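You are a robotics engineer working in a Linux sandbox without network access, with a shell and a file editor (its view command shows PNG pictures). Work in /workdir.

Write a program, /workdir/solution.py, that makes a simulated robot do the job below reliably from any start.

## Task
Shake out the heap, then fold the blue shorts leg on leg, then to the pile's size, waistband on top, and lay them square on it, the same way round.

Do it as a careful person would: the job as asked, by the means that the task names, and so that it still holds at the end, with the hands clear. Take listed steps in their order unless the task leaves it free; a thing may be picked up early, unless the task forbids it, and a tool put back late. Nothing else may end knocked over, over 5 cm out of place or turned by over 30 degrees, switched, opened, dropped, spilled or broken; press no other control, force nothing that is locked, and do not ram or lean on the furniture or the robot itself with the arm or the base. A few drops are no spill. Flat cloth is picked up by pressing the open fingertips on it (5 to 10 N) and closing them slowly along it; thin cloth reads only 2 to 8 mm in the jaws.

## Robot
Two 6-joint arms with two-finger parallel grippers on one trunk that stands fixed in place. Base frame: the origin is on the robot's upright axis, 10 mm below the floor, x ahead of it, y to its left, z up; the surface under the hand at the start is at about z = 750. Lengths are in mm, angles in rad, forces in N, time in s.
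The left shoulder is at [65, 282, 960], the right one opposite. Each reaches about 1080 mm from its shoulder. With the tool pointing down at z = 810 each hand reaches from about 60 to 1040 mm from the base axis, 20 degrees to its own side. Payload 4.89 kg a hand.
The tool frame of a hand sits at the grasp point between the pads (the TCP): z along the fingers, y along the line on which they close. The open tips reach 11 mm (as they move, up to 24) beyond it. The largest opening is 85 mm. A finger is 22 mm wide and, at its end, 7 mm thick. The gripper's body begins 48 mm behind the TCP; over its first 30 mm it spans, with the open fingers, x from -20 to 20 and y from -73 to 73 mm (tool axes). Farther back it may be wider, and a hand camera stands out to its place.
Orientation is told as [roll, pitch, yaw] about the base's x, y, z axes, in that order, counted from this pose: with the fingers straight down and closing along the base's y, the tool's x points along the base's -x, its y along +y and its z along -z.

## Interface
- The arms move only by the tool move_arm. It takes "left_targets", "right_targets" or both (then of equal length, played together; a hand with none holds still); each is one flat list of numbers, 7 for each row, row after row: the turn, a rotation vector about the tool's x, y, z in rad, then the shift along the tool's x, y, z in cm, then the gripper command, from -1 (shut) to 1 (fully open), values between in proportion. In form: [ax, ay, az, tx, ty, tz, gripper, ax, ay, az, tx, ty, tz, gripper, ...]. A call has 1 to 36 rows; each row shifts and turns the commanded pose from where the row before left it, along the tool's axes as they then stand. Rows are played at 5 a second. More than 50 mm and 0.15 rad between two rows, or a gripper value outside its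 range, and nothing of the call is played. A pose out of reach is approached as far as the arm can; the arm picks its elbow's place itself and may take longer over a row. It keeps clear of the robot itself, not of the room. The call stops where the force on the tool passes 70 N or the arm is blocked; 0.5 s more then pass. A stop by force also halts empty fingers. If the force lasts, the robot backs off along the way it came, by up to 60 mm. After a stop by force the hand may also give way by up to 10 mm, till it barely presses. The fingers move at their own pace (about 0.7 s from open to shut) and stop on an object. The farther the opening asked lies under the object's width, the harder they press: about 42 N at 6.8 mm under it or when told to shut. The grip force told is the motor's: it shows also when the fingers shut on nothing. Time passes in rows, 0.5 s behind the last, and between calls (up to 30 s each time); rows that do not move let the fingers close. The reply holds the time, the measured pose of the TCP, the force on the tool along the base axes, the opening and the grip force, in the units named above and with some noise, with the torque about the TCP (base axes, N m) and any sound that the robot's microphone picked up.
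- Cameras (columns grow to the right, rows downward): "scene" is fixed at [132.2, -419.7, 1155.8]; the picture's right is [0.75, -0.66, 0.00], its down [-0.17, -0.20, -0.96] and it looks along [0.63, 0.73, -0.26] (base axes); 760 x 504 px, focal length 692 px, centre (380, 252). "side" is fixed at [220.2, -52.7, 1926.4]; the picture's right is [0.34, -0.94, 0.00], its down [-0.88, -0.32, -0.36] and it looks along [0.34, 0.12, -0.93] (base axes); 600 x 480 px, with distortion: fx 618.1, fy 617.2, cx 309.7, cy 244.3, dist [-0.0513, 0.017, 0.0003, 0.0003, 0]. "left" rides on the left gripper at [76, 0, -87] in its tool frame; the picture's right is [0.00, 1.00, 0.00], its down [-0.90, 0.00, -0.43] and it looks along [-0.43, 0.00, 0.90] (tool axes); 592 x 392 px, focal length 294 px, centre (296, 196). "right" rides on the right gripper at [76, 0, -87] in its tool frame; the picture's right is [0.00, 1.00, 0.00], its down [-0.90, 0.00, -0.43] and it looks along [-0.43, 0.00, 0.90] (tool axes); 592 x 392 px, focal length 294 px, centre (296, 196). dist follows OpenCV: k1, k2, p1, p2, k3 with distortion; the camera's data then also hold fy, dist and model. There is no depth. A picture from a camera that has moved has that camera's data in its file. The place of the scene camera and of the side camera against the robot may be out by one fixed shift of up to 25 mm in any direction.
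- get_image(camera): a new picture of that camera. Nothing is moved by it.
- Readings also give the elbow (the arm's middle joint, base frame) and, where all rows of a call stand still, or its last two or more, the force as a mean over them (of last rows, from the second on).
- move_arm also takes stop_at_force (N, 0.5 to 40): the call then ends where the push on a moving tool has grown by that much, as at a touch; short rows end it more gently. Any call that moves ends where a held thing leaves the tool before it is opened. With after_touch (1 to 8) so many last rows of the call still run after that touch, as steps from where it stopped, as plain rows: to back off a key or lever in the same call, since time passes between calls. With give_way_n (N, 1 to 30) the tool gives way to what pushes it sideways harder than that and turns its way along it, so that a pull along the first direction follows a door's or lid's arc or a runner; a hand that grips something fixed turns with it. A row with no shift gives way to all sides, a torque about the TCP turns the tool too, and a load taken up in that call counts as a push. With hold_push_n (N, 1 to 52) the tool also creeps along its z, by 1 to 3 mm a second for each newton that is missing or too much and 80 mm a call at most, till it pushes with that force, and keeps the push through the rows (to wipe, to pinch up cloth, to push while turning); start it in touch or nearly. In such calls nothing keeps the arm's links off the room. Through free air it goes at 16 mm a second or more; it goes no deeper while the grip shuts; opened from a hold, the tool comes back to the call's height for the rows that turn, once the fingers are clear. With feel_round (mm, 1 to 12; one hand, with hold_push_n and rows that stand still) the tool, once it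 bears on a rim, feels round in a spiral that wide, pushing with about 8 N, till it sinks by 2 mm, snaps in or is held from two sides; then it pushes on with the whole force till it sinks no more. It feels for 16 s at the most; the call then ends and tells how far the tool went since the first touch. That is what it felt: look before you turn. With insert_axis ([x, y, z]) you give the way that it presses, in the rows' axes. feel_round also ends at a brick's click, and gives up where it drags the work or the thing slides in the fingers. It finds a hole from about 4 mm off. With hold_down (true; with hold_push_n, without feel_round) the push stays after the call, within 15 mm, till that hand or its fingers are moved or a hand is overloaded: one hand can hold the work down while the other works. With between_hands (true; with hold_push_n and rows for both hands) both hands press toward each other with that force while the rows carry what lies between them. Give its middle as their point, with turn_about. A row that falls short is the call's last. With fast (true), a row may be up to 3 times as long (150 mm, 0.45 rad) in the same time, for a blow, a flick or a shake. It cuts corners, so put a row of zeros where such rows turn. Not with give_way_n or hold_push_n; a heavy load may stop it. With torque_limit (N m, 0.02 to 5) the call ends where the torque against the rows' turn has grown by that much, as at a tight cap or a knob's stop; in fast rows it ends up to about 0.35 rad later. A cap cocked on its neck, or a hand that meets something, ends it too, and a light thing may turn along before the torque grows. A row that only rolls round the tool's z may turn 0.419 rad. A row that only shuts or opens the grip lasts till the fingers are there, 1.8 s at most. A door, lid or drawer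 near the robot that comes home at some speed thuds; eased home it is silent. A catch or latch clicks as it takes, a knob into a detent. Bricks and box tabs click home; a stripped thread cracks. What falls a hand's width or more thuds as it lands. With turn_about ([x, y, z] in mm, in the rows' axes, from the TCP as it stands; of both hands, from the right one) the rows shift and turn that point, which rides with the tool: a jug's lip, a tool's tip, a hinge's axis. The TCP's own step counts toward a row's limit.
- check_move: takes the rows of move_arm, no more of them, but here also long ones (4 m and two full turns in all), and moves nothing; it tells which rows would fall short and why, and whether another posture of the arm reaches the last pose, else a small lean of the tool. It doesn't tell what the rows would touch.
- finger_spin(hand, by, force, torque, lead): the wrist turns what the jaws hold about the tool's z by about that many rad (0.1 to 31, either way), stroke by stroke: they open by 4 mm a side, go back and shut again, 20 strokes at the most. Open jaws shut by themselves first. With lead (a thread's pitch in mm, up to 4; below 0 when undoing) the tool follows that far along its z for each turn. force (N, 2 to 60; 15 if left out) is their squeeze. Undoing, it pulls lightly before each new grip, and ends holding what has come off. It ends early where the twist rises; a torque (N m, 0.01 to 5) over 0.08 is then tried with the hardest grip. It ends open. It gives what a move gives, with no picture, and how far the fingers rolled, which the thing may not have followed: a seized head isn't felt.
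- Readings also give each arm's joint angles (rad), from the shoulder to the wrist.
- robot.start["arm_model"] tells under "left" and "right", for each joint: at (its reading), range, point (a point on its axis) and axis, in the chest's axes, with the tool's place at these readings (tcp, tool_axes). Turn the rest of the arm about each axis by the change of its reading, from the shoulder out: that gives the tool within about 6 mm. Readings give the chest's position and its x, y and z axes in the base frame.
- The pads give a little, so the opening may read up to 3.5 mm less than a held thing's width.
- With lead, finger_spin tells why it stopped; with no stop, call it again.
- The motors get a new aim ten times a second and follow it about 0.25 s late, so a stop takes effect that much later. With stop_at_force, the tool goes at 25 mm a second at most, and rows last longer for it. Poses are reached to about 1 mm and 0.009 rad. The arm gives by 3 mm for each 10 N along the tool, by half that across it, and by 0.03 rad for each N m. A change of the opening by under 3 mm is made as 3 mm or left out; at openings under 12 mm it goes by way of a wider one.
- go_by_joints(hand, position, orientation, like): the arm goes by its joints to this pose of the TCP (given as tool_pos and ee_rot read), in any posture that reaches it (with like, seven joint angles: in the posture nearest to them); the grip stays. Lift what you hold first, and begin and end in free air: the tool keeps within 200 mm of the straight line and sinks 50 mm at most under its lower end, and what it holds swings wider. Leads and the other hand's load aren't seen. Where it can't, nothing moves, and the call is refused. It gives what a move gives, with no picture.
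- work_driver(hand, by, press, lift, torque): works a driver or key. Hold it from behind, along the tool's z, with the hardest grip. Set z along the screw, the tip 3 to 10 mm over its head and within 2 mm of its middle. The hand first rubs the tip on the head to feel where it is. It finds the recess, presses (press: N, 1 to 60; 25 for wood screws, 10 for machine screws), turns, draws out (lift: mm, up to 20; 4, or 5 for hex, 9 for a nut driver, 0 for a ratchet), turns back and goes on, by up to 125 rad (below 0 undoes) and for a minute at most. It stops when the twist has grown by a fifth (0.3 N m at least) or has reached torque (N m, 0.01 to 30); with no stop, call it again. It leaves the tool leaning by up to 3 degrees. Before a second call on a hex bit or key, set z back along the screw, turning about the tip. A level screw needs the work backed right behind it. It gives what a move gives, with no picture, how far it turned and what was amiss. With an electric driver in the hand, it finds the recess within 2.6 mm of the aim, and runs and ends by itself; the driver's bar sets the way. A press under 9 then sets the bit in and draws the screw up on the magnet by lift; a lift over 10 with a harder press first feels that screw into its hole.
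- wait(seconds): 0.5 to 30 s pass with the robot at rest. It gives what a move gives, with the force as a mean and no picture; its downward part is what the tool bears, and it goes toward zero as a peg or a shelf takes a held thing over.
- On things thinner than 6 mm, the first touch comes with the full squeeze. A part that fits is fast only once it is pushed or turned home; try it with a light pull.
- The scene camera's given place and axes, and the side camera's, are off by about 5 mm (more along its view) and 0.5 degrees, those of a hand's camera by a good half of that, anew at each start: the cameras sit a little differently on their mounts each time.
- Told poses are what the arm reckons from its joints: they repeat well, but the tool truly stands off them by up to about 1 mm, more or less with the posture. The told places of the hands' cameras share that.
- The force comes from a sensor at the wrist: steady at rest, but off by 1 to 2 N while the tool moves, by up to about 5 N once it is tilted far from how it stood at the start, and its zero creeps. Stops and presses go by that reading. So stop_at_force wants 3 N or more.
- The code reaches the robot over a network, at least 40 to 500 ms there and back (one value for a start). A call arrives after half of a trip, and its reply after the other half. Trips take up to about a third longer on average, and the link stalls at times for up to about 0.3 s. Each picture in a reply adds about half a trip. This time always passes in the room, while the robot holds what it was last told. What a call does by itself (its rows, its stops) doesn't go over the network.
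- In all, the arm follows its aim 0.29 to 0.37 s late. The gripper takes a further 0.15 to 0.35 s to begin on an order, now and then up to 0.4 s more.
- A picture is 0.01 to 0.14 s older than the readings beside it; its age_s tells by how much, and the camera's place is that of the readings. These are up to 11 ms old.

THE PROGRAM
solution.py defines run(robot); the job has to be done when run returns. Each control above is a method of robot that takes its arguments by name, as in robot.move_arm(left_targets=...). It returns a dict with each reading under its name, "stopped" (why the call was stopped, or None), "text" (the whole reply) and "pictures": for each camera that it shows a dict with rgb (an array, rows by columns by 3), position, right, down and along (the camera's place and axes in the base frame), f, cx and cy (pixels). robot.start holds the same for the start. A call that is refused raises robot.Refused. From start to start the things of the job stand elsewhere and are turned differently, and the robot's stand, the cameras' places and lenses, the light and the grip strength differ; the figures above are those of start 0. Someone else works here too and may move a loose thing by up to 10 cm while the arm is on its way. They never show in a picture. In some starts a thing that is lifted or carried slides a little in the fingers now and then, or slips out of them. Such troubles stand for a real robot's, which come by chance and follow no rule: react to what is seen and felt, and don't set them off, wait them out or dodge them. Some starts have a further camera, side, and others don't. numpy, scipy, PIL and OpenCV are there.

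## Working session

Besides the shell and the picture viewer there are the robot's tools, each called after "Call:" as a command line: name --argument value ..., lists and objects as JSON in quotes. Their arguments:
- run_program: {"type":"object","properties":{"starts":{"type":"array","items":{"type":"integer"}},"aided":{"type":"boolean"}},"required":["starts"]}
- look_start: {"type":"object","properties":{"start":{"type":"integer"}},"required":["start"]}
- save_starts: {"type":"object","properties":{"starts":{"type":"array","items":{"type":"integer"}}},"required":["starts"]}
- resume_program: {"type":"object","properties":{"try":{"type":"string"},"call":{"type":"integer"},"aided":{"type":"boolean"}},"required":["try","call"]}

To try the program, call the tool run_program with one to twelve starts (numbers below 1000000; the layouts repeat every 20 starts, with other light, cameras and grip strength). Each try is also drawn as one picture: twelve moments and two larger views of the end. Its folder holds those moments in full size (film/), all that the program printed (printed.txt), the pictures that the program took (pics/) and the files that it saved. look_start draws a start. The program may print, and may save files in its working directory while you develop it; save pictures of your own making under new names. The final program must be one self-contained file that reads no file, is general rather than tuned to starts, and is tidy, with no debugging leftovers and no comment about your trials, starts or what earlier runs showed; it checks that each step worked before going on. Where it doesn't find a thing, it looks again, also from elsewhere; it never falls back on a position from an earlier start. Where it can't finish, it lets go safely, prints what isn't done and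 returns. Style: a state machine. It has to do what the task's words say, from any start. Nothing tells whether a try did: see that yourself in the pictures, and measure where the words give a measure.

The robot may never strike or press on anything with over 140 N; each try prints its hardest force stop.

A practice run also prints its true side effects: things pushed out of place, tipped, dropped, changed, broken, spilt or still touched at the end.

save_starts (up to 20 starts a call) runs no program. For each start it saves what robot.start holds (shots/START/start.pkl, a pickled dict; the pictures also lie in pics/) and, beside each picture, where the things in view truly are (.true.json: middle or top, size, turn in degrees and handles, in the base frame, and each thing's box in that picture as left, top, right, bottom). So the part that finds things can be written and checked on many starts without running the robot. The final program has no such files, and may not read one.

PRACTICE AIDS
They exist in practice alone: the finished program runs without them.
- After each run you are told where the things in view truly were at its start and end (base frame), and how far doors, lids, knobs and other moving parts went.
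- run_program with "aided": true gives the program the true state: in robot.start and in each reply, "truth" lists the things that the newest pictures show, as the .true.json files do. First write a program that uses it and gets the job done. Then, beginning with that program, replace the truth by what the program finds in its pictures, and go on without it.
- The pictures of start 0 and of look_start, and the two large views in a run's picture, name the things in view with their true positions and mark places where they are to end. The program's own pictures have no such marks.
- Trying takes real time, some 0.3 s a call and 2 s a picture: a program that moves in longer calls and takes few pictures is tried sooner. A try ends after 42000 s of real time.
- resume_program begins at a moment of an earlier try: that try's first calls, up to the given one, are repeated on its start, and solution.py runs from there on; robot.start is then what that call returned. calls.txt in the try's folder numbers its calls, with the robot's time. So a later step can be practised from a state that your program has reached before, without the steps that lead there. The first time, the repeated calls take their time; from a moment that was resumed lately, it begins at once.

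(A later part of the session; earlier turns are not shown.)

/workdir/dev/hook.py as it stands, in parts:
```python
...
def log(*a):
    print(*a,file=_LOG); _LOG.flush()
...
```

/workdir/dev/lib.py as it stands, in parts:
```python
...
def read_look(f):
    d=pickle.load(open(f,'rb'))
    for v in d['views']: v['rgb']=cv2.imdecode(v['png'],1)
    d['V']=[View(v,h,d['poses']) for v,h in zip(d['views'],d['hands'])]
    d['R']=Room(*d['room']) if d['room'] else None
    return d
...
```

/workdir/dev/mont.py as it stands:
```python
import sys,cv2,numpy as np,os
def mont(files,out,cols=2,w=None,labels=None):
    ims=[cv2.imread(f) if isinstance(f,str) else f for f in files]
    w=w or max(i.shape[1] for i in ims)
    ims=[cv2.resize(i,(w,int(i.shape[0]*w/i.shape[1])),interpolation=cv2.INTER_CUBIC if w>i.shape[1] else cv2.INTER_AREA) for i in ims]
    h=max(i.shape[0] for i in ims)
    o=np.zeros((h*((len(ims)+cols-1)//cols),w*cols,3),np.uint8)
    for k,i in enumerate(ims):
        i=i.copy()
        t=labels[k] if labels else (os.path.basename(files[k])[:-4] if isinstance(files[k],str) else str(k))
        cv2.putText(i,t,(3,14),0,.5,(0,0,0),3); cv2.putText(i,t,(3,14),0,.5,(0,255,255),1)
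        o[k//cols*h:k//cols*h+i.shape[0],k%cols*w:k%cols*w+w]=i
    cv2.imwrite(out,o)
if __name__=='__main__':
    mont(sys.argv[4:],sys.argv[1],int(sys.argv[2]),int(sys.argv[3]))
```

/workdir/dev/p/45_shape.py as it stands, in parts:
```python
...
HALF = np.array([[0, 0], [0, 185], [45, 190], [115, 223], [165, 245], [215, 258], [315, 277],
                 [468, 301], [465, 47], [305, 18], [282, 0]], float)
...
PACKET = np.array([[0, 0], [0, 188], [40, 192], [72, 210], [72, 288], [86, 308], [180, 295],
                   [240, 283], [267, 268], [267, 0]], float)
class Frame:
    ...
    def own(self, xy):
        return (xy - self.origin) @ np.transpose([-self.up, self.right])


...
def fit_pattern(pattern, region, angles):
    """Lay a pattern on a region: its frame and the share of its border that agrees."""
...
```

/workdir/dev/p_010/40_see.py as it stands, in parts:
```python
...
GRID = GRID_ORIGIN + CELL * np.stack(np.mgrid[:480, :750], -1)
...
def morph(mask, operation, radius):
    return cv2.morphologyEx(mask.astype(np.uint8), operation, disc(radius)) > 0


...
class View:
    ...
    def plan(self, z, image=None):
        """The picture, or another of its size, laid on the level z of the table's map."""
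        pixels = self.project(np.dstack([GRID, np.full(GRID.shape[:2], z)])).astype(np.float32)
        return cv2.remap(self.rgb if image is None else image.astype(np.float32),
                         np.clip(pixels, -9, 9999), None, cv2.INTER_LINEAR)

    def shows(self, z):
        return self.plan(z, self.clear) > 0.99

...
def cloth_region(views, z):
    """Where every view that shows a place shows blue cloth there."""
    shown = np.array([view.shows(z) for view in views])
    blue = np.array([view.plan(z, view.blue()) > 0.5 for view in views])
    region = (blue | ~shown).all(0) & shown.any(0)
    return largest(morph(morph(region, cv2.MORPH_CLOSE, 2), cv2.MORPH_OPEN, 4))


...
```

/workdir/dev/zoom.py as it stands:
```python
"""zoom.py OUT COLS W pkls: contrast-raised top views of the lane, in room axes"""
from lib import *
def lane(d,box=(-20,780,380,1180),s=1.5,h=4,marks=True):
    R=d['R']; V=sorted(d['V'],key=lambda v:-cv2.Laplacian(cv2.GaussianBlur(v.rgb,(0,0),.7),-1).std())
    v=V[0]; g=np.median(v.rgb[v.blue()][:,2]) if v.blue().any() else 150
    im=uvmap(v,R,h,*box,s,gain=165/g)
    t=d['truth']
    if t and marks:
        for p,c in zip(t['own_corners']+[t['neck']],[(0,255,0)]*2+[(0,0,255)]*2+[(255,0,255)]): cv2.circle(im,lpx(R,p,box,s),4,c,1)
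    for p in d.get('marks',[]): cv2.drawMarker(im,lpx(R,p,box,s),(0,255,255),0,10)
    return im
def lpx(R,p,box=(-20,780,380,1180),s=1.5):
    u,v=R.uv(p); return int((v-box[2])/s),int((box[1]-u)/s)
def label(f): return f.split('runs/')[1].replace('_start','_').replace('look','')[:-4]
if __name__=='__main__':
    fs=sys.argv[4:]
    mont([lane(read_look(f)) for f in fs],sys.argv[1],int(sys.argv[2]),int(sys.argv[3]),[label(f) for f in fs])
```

View /workdir/v/a.png

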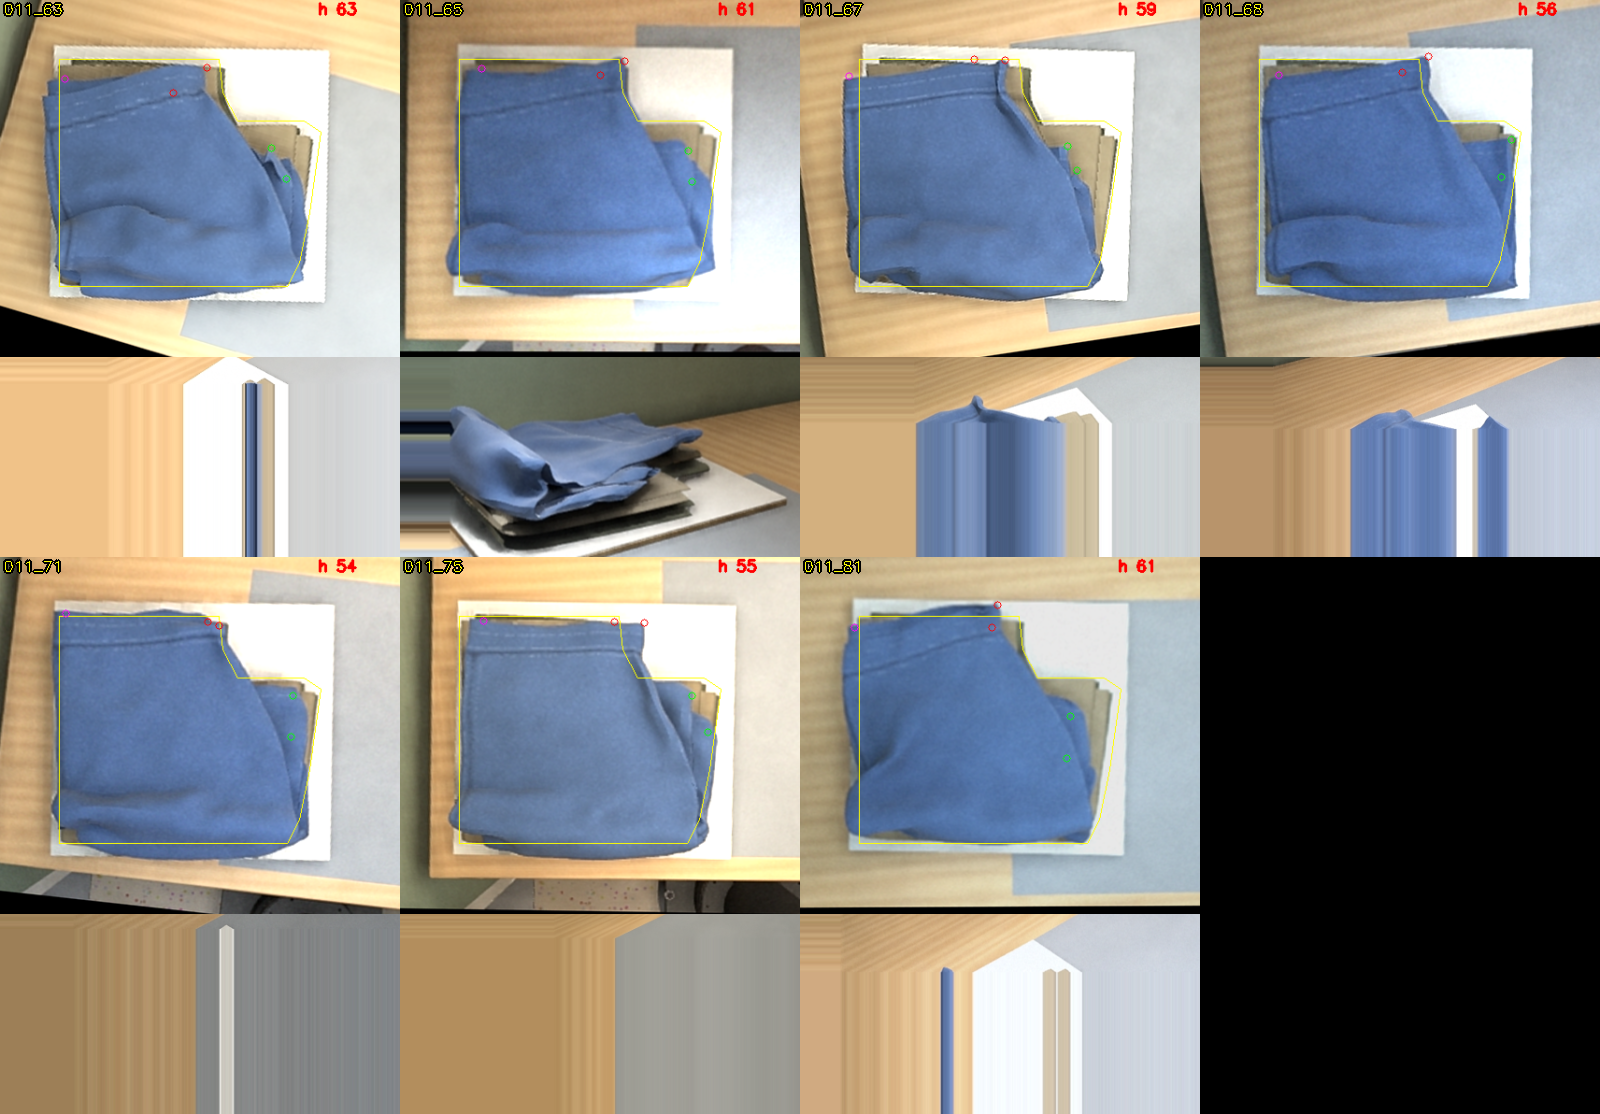

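```bash
cd /workdir/dev; r=../runs/011_start; python3 flats.py ../v/a.png 8 240 ${r}63/look{14,16}.pkl ${r}65/look{10,12}.pkl ${r}66/look{09,11}.pkl ${r}67/look{09,11}.pkl ${r}68/look{13,15}.pkl ${r}69/look{13,15}.pkl ${r}70/look{11,13}.pkl ${r}71/look{08,10}.pkl ${r}75/look{09,11}.pkl ${r}81/look{14,16}.pkl; grep FIT ${r}70/log.txt | sed -n 6,10p;  grep -h 'STOP' ${r}71/log.txt | grep -v stop_at | cut -c1-330; grep -B1 -A9 'STATE SMOOTH' ${r}70/log.txt | grep -v '^ ' | head -9 | cut -c1-150
```

```text
FIT 0.71 a0.93 g-14,55 [598.53 731.01] 0.010764949793780954
FIT 0.75 a0.90 g-6,27 [617.74 743.73] -0.09096239586504273
FIT 0.80 a0.93 g-7,23 [616.36 581.1 ] -0.03143433200532453
FIT 0.79 a0.92 g-3,24 [625.98 733.64] -0.04420691912497077
FIT 0.81 a0.92 g-4,24 [626.38 734.03] -0.04281305416535863
#89 t216.4 w2464 n3  STOP stopped in row 3 (right hand): the held thing left the tool; the comma | l [649, 38, 836] F[1.0, -17.7, 0.5] o23.9 | r [651, -176, 843] F[-0.6, 17.0, -1.3] o25.1
FIT 0.75 a0.90 g-6,27 [617.74 743.73] -0.09096239586504273
STATE SMOOTH
#104 t273.4 w3328 n10 {'fast': True}  | l [457, -148, 848] F[0.2, -0.2, -0.3] o24.5 | r [769, -157, 852] F[0.1, -0.1, 0.1] o24.5
#105 t275.5 w3346 n6   | l [458, -148, 778] F[0.3, -0.4, 0.2] o24.5 | r [769, -157, 782] F[0.0, 0.4, 0.7] o24.5
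#106 t279.3 w3428 n15 {'hold_push_n': 4}  | l [464, 10, 775] F[0.5, -2.6, 4.6] o24.7 | r [776, 2, 780] F[-0.7, -2.2, 3.2] o24.5
#107 t280.8 w3452 n3   | l [464, 10, 843] F[0.0, -0.6, -0.2] o24.5 | r [776, 3, 848] F[0.4, 0.1, -1.1] o24.5
STATE INSPECT
#108 t283.7 w3455 n10 {'fast': True}  | l [420, 164, 1380] F[0.0, -0.5, 0.1] o85.2 | r [423, -173, 1378] F[-0.5, 0.2, -0.5] o84.7
--
```

View /workdir/v/a.png

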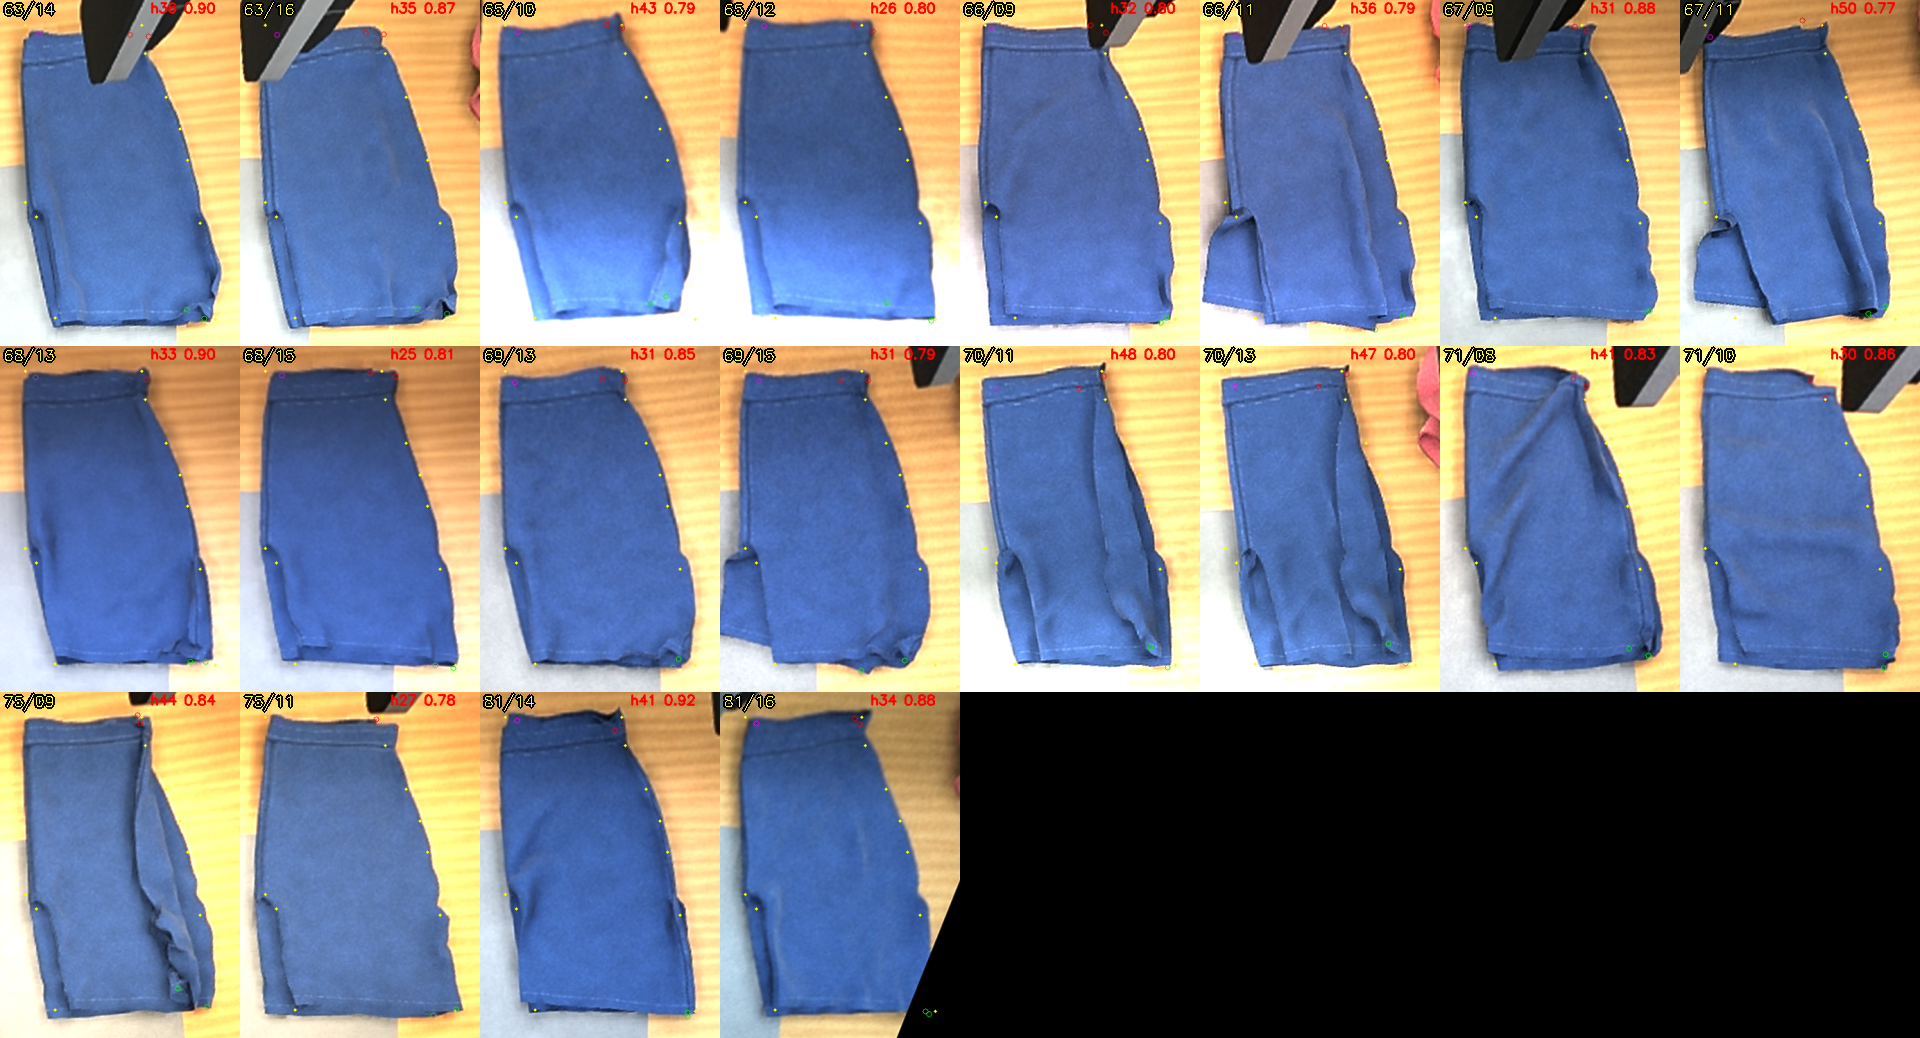

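```bash
cd /workdir/dev; r=../runs/011_start; f(){ awk -v a="^#$2 " -v b="^#$3 " '$0~a{p=1} p{print} $0~b{exit}' $r$1/log.txt | sed 's/ w[0-9]* / /; s/hold_push_n/P/; s/, /,/g' | cut -c1-135; echo; }; f 70 112 124; f 71 86 90;  grep -A14 'STATE SQUARE_UP' ${r}75/log.txt | sed 's/ w[0-9]* / /; s/hold_push_n/P/; s/, /,/g' | sed -n 5,12p | cut -c1-130; grep -B9 -m1 'STATE SQUARE_UP' ${r}75/log.txt | sed 's/ w[0-9]* / /; s/hold_push_n/P/; s/, /,/g' | cut -c1-130
```

```text
#112 t290.2 n6   | l [782,5,780] F[-0.5,0.2,2.2] o24.5 | r [798,-116,782] F[-0.1,-0.6,3.8] o24.0
      T [[357,-230,752],[391,-204,758],[825,-157,783],[809,-122,752],[821,9,758]] 0.45 798.0
#113 t291.6 n3 {'P': 8.0,'hold_down': True}  | l [782,5,779] F[-0.6,0.2,6.4] o24.5
      T [[357,-230,752],[391,-204,758],[825,-157,783],[809,-122,752],[821,9,757]] 0.45 798.0
#114 t294.5 n10 {'P': 2}  | r [812,-192,780] F[-1.0,4.3,14.2] o24.7
      T [[354,-222,752],[391,-200,759],[837,-230,772],[820,-187,752],[845,-63,763]] 0.44 797.0
#115 t295.9 n3   | l [783,5,839] F[-0.1,0.2,-0.5] o23.3 | r [812,-194,843] F[0.4,-0.4,0.0] o24.0
      T [[354,-222,752],[391,-200,759],[832,-236,769],[821,-189,759],[849,-61,762]] 0.45 797.0
#116 t299.0 n4 {'fast': True}  | l [627,11,850] F[0.3,-0.4,0.2] o23.3 | r [622,-130,850] F[0.2,-0.1,0.1] o24.0
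#117 t301.9 n6   | l [627,12,780] F[0.7,-0.4,0.3] o23.3 | r [620,-130,781] F[1.0,-0.1,1.3] o24.0
#118 t303.4 n3 {'P': 8.0,'hold_down': True}  | l [626,11,773] F[-1.1,-0.5,3.2] o23.3
      T [[354,-222,752],[391,-200,759],[832,-236,770],[821,-189,759],[849,-61,762]] 0.45 797.0
#119 t306.8 n13 {'P': 2}  | r [617,-248,778] F[0.1,3.4,9.9] o24.0
      T [[351,-262,753],[391,-250,759],[827,-327,768],[813,-279,759],[834,-149,762]] 0.42 797.0
#120 t308.3 n3   | l [627,11,839] F[0.4,0.2,0.1] o23.3 | r [616,-248,844] F[0.6,-0.4,-0.3] o24.0
      T [[351,-262,753],[391,-250,759],[826,-326,768],[813,-279,759],[835,-150,761]] 0.42 797.0
#121 t311.2 n8 {'fast': True}  | l [444,-16,850] F[1.1,0.0,-0.7] o23.3 | r [413,-149,851] F[0.8,-0.3,-0.1] o24.0
#122 t313.3 n6   | l [444,-16,780] F[0.6,-0.4,0.0] o23.3 | r [413,-149,781] F[0.2,-0.1,0.5] o24.0
#123 t314.7 n3 {'P': 8.0,'hold_down': True}  | l [444,-17,774] F[-0.4,1.2,6.4] o23.3
#124 t318.0 n12 {'P': 2}  | r [386,-263,779] F[0.6,1.7,1.9] o24.0

#86 t209.2 n6   | l [651,60,777] F[0.4,-0.4,2.4] o23.9 | r [652,-78,778] F[-0.2,0.0,0.3] o24.3
      T [[423,-166,776],[411,-196,761],[859,-95,762],[830,-111,748],[867,65,768]] 0.47 788.0
#87 t210.6 n3 {'P': 8.0,'hold_down': True}  | l [651,59,777] F[-0.2,0.1,6.8] o23.9
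#88 t214.7 n13 {'P': 2}  | r [652,-181,776] F[-0.1,52.1,1.8] o28.9
      T [[423,-181,779],[406,-203,760],[857,-106,762],[829,-125,748],[862,48,769]] 0.48 785.0
#89 t216.4 n3  STOP stopped in row 3 (right hand): the held thing left the tool; the comma | l [649,38,836] F[1.0,-17.7,0.5] o23.9 | r 
      T [[427,-178,778],[407,-203,761],[856,-106,762],[827,-128,748],[863,39,769]] 0.46 823.0
#90 t218.5 n4 {'fast': True}  | l [470,23,848] F[0.6,-0.1,0.2] o23.9 | r [444,-113,847] F[0.2,0.0,-0.1] o23.2

#125 t304.5 n11 {'fast': True}  | l [354,459,885] F[0.5,-1.1,-0.1] o23.5 | r [354,305,886] F[1.8,-1.4,0.9] o24.5
#126 t306.5 n6   | l [354,459,816] F[0.2,-0.5,0.1] o23.5 | r [354,306,817] F[1.3,-1.2,0.6] o24.5
      T [[392,239,778],[434,258,777],[518,351,778],[515,320,791],[518,505,796]] 0.3 830.0
#127 t308.3 n5 {'P': 4}  | l [359,451,812] F[-0.8,0.7,2.4] o23.5 | r [363,297,813] F[0.6,-0.3,1.0] o24.5
      T [[392,239,778],[434,258,777],[518,351,778],[516,317,789],[518,504,796]] 0.3 833.0
#128 t309.7 n3   | l [359,450,882] F[0.4,-0.5,-0.9] o23.5 | r [363,297,882] F[1.4,-0.8,-0.8] o24.5
      T [[392,239,778],[434,258,777],[518,351,778],[516,318,789],[518,506,796]] 0.3 831.0
STATE SQUARE_UP
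      T [[367,-295,747],[352,-261,746],[764,-180,744],[751,-210,749],[765,-24,758]] 0.44 778.0
#117 t288.8 n25   | l [568,479,1064] F[0.1,-2.1,-1.6] o8.8 | r [566,275,1067] F[0.5,-1.0,-1.1] o6.5
      T [[529,249,873],[568,263,852],[601,351,806],[620,319,826],[638,499,820]] 0.09 1079.0
#119 t293.0 n16   | l [324,474,818] F[3.6,-1.2,9.2] o9.2 | r [316,271,820] F[0.7,0.5,2.4] o6.5
      T [[392,239,778],[434,258,777],[518,352,778],[516,318,789],[520,506,796]] 0.27 832.0
#120 t295.6 n1   | l [324,474,819] F[1.4,-0.7,-1.4] o45.2 | r [316,271,818] F[0.6,-0.8,-0.4] o45.5
      T [[392,239,778],[434,258,777],[518,352,778],[516,318,789],[520,506,796]] 0.28 837.0
#121 t297.6 n6   | l [290,474,905] F[1.3,-0.5,-1.6] o45.2 | r [282,271,908] F[1.3,-0.9,-0.4] o45.5
      T [[392,239,778],[434,258,777],[518,351,778],[515,320,791],[518,506,796]] 0.3 830.0
STATE SQUARE_UP
```

```bash
cd /workdir/dev; r=../runs/011_start; python3 zoom.py ../v/a.png 6 310 ${r}63/look{05,06,07}.pkl ${r}69/look{05,06,07}.pkl ${r}79/look{09,10}.pkl ${r}66/look{05,06}.pkl ${r}81/look{09,10}.pkl ${r}77/look{05,06,09,14}.pkl ${r}79/look05.pkl ${r}70/look05.pkl; grep -A1 -B8 -m1 'LOOK 6' ${r}77/log.txt | sed 's/ w[0-9]* / /; s/hold_push_n/P/; s/, /,/g' | cut -c1-130
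```

```text
      T [[613,-187,1024],[552,-50,1115],[477,-93,1467],[431,-116,1209],[515,-91,1322]] 0.13 1482.0
#55 t149.7 n6   | r [402,-5,1464] F[1.3,-0.5,-2.8] o6.4
      T [[491,-55,1002],[443,51,1095],[375,7,1448],[326,-15,1191],[412,9,1302]] 0.12 1463.0
#56 t154.5 n19   | r [815,-332,979] F[1.3,-0.5,-1.0] o6.4
      T [[793,-284,734],[813,-242,738],[794,-321,956],[734,-355,740],[847,-335,821]] 0.16 983.0
STATE TAKE_TAIL
#57 t156.2 n4 {'fast': True}  | l [422,170,1380] F[-0.1,0.2,-0.3] o85.2
      T [[793,-284,734],[813,-242,738],[794,-321,956],[734,-355,740],[849,-334,821]] 0.16 982.0
LOOK 6 call 58
TAIL [509.61 986.7 ] 139.8423597299819
```

View /workdir/v/a.png

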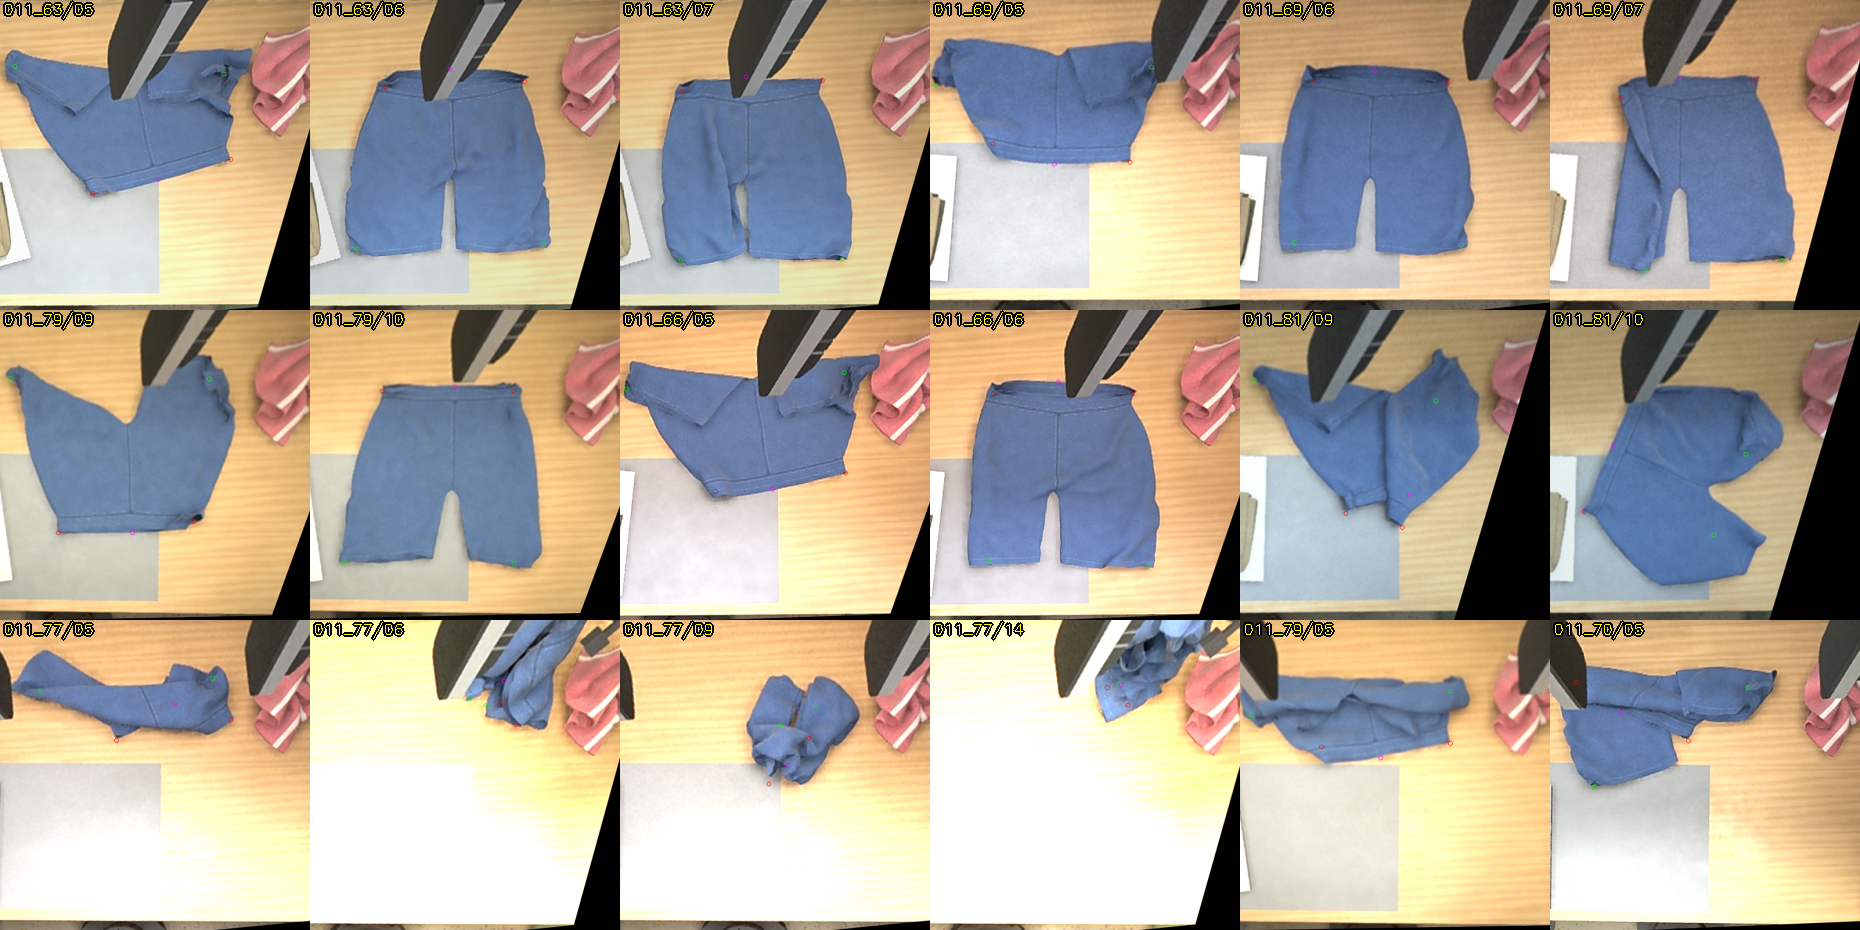

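```bash
cd /workdir/dev; python3 - <<'E'
import re,json,numpy as np,glob
for s in (77,79,69):
    L=open(f'../runs/011_start{s}/log.txt').read().split('\n'); st=''; n=0
    for k,l in enumerate(L):
        if l.startswith('STATE'): st=''.join(w[0] for w in l.split()[1].split('_'))
        if l.startswith('#') and L[k+1].strip().startswith('T') and st in('TO','TT','SBH') and ("n8 {'fast" in l or 'stop_at' in l):
            T=np.array(json.loads(L[k+1][L[k+1].index('['):L[k+1].rindex(']')+1])); z=max(json.loads(p)[2] for p in re.findall(r'\| . (\[.*?\])',l))
            if T[:,2].min()>760 or st=='TO': print(s,l.split()[0],st,(z-20-T[:,2]).tolist(),re.findall(r'F\[.*?, (.*?),',l) if 'stop_at' in l else '',end=' | '); n+=1
            if n>(13 if s==77 else 3): break
    print()
E
ls ../runs/011_start77/film; python3 mont.py ../v/a.png 4 450 $(ls ../runs/011_start77/film/* | sed -n '3,10p')
```

```text
77 #19 TO [564, 47, -9, 339, 174]  | 77 #31 TO [10, 578, 354, 16, 181]  | 77 #40 TT [15, 69, 238, 42, 162] ['-2.0', '2.5'] | 77 #42 SBH [18, 69, 247, 44, 168]  | 77 #54 TO [439, 348, -4, 254, 141]  | 77 #60 TO [439, 349, -3, 255, 140]  | 77 #66 TO [441, 354, -3, 257, 139]  | 77 #81 TO [398, 255, 20, 278, 88]  | 77 #87 TO [397, 258, 23, 275, 89]  | 77 #93 TO [398, 256, 24, 273, 89]  | 77 #108 TO [430, 65, 71, 176, 15]  | 77 #118 TO [430, 68, 71, 178, 15]  | 77 #128 TO [432, 69, 70, 178, 15]  | 
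79 #19 TO [242, 558, 378, 64, 198]  | 79 #31 TO [581, 21, 213, 495, 343]  | 79 #40 TT [50, 25, 236, 297, 284] ['-2.1', '2.2'] | 79 #42 SBH [49, 27, 238, 301, 292]  | 
69 #19 TO [234, 563, 390, 79, 213]  | 69 #31 TO [578, 9, 252, 511, 375]  | 69 #40 TT [31, 18, 248, 259, 280] ['-2.9', '1.2'] | 69 #42 SBH [26, 23, 240, 259, 286]  | 
00_0s.png
01_18s.png
02_44s.png
03_66s.png
04_87s.png
05_107s.png
06_141s.png
07_171s.png
08_204s.png
09_246s.png
10_308s.png
11_353s.png
```

View /workdir/v/a.png

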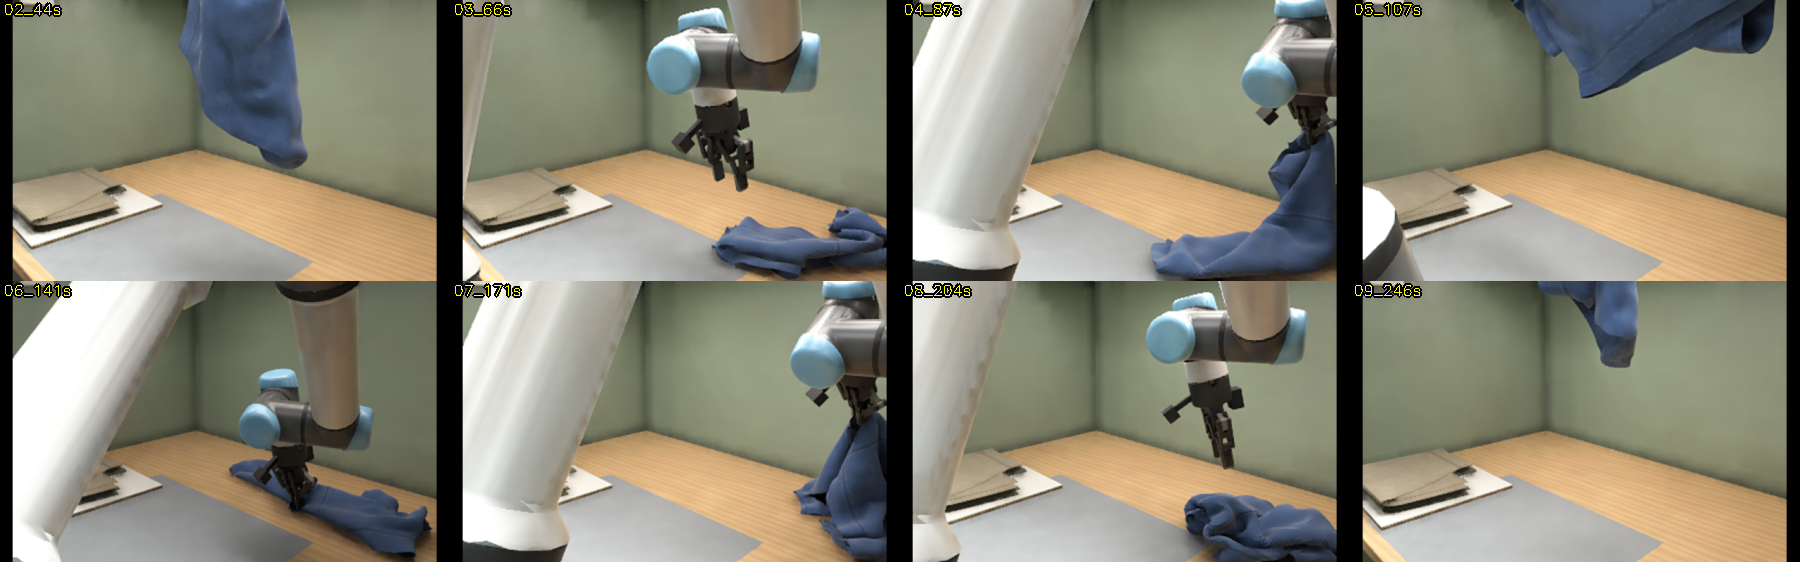

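```bash
cd /workdir/dev; cat >> p/40_see.py <<'E'

def creasing(views, z, area):
    """How much fine light and shade an area of cloth shows, in percent of its brightness."""
    energy = count = 0
    for view in views:
        brightness = np.log(view.plan(z).sum(-1) + 10)
        detail = cv2.GaussianBlur(brightness, (0, 0), 1.5) - cv2.GaussianBlur(brightness, (0, 0), 3.5)
        inner = morph(area & view.shows(z), cv2.MORPH_ERODE, 24)
        energy, count = energy + (detail[inner] ** 2).sum(), count + inner.sum()
    return 100 * np.sqrt(energy / max(count, 1))

E
cat > t15.py <<'E'
from lib import *
for a in sys.argv[1:]:
    run,st,k=a.rstrip('!').split('/'); d=read_look(f'../runs/{run}_start{st}/look{k}.pkl'); R=d['R']
    pk=len(d['V'])==1; z=R.z+(55 if pk else 8); m=cloth_region(d['V'],z); F,_=fit_pattern(PACKET if pk else HALF,m,[R.yaw])
    s,w=np.moveaxis(F.own(GRID),-1,0)
    area=m&(s>55)&((s<200) if pk else (w>0.25*(s-200)))
    print(a[4:],*['%.2f'%creasing([v],z,area) for v in d['V']],end=' | ')
E
python3 t15.py 011/{63/14,63/16,65/10,65/12,66/09,66/11!,67/09,67/11!,68/13,68/15,69/13,69/15,70/11!,70/13!,71/08!,71/10,75/09!,75/11,81/14,81/16} 010/{52/12!,62/17!,64/12,54/11,53/10}; echo; python3 t15.py 011/{63/17,65/13,67/12,68/16,71/11,75/12,81/17}
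```

```text
63/14 0.52 0.65 | 63/16 0.55 0.70 | 65/10 1.01 0.76 | 65/12 0.65 0.59 | 66/09 0.58 0.54 | 66/11! 1.23 1.72 | 67/09 0.55 0.72 | 67/11! 2.47 1.75 | 68/13 1.37 0.82 | 68/15 0.79 0.64 | 69/13 0.84 0.74 | 69/15 0.93 0.80 | 70/11! 2.62 1.91 | 70/13! 3.03 2.14 | 71/08! 1.27 1.37 | 71/10 0.73 0.64 | 75/09! 2.93 1.74 | 75/11 0.49 0.63 | 81/14 0.70 0.70 | 81/16 0.63 0.61 | 52/12! 0.95 1.50 | 62/17! 2.19 2.07 | 64/12 1.24 1.07 | 54/11 1.14 1.09 | 53/10 0.74 0.63 | 
63/17 3.06 | 65/13 0.94 | 67/12 1.08 | 68/16 1.41 | 71/11 1.58 | 75/12 2.64 | 81/17 1.08 | 
```

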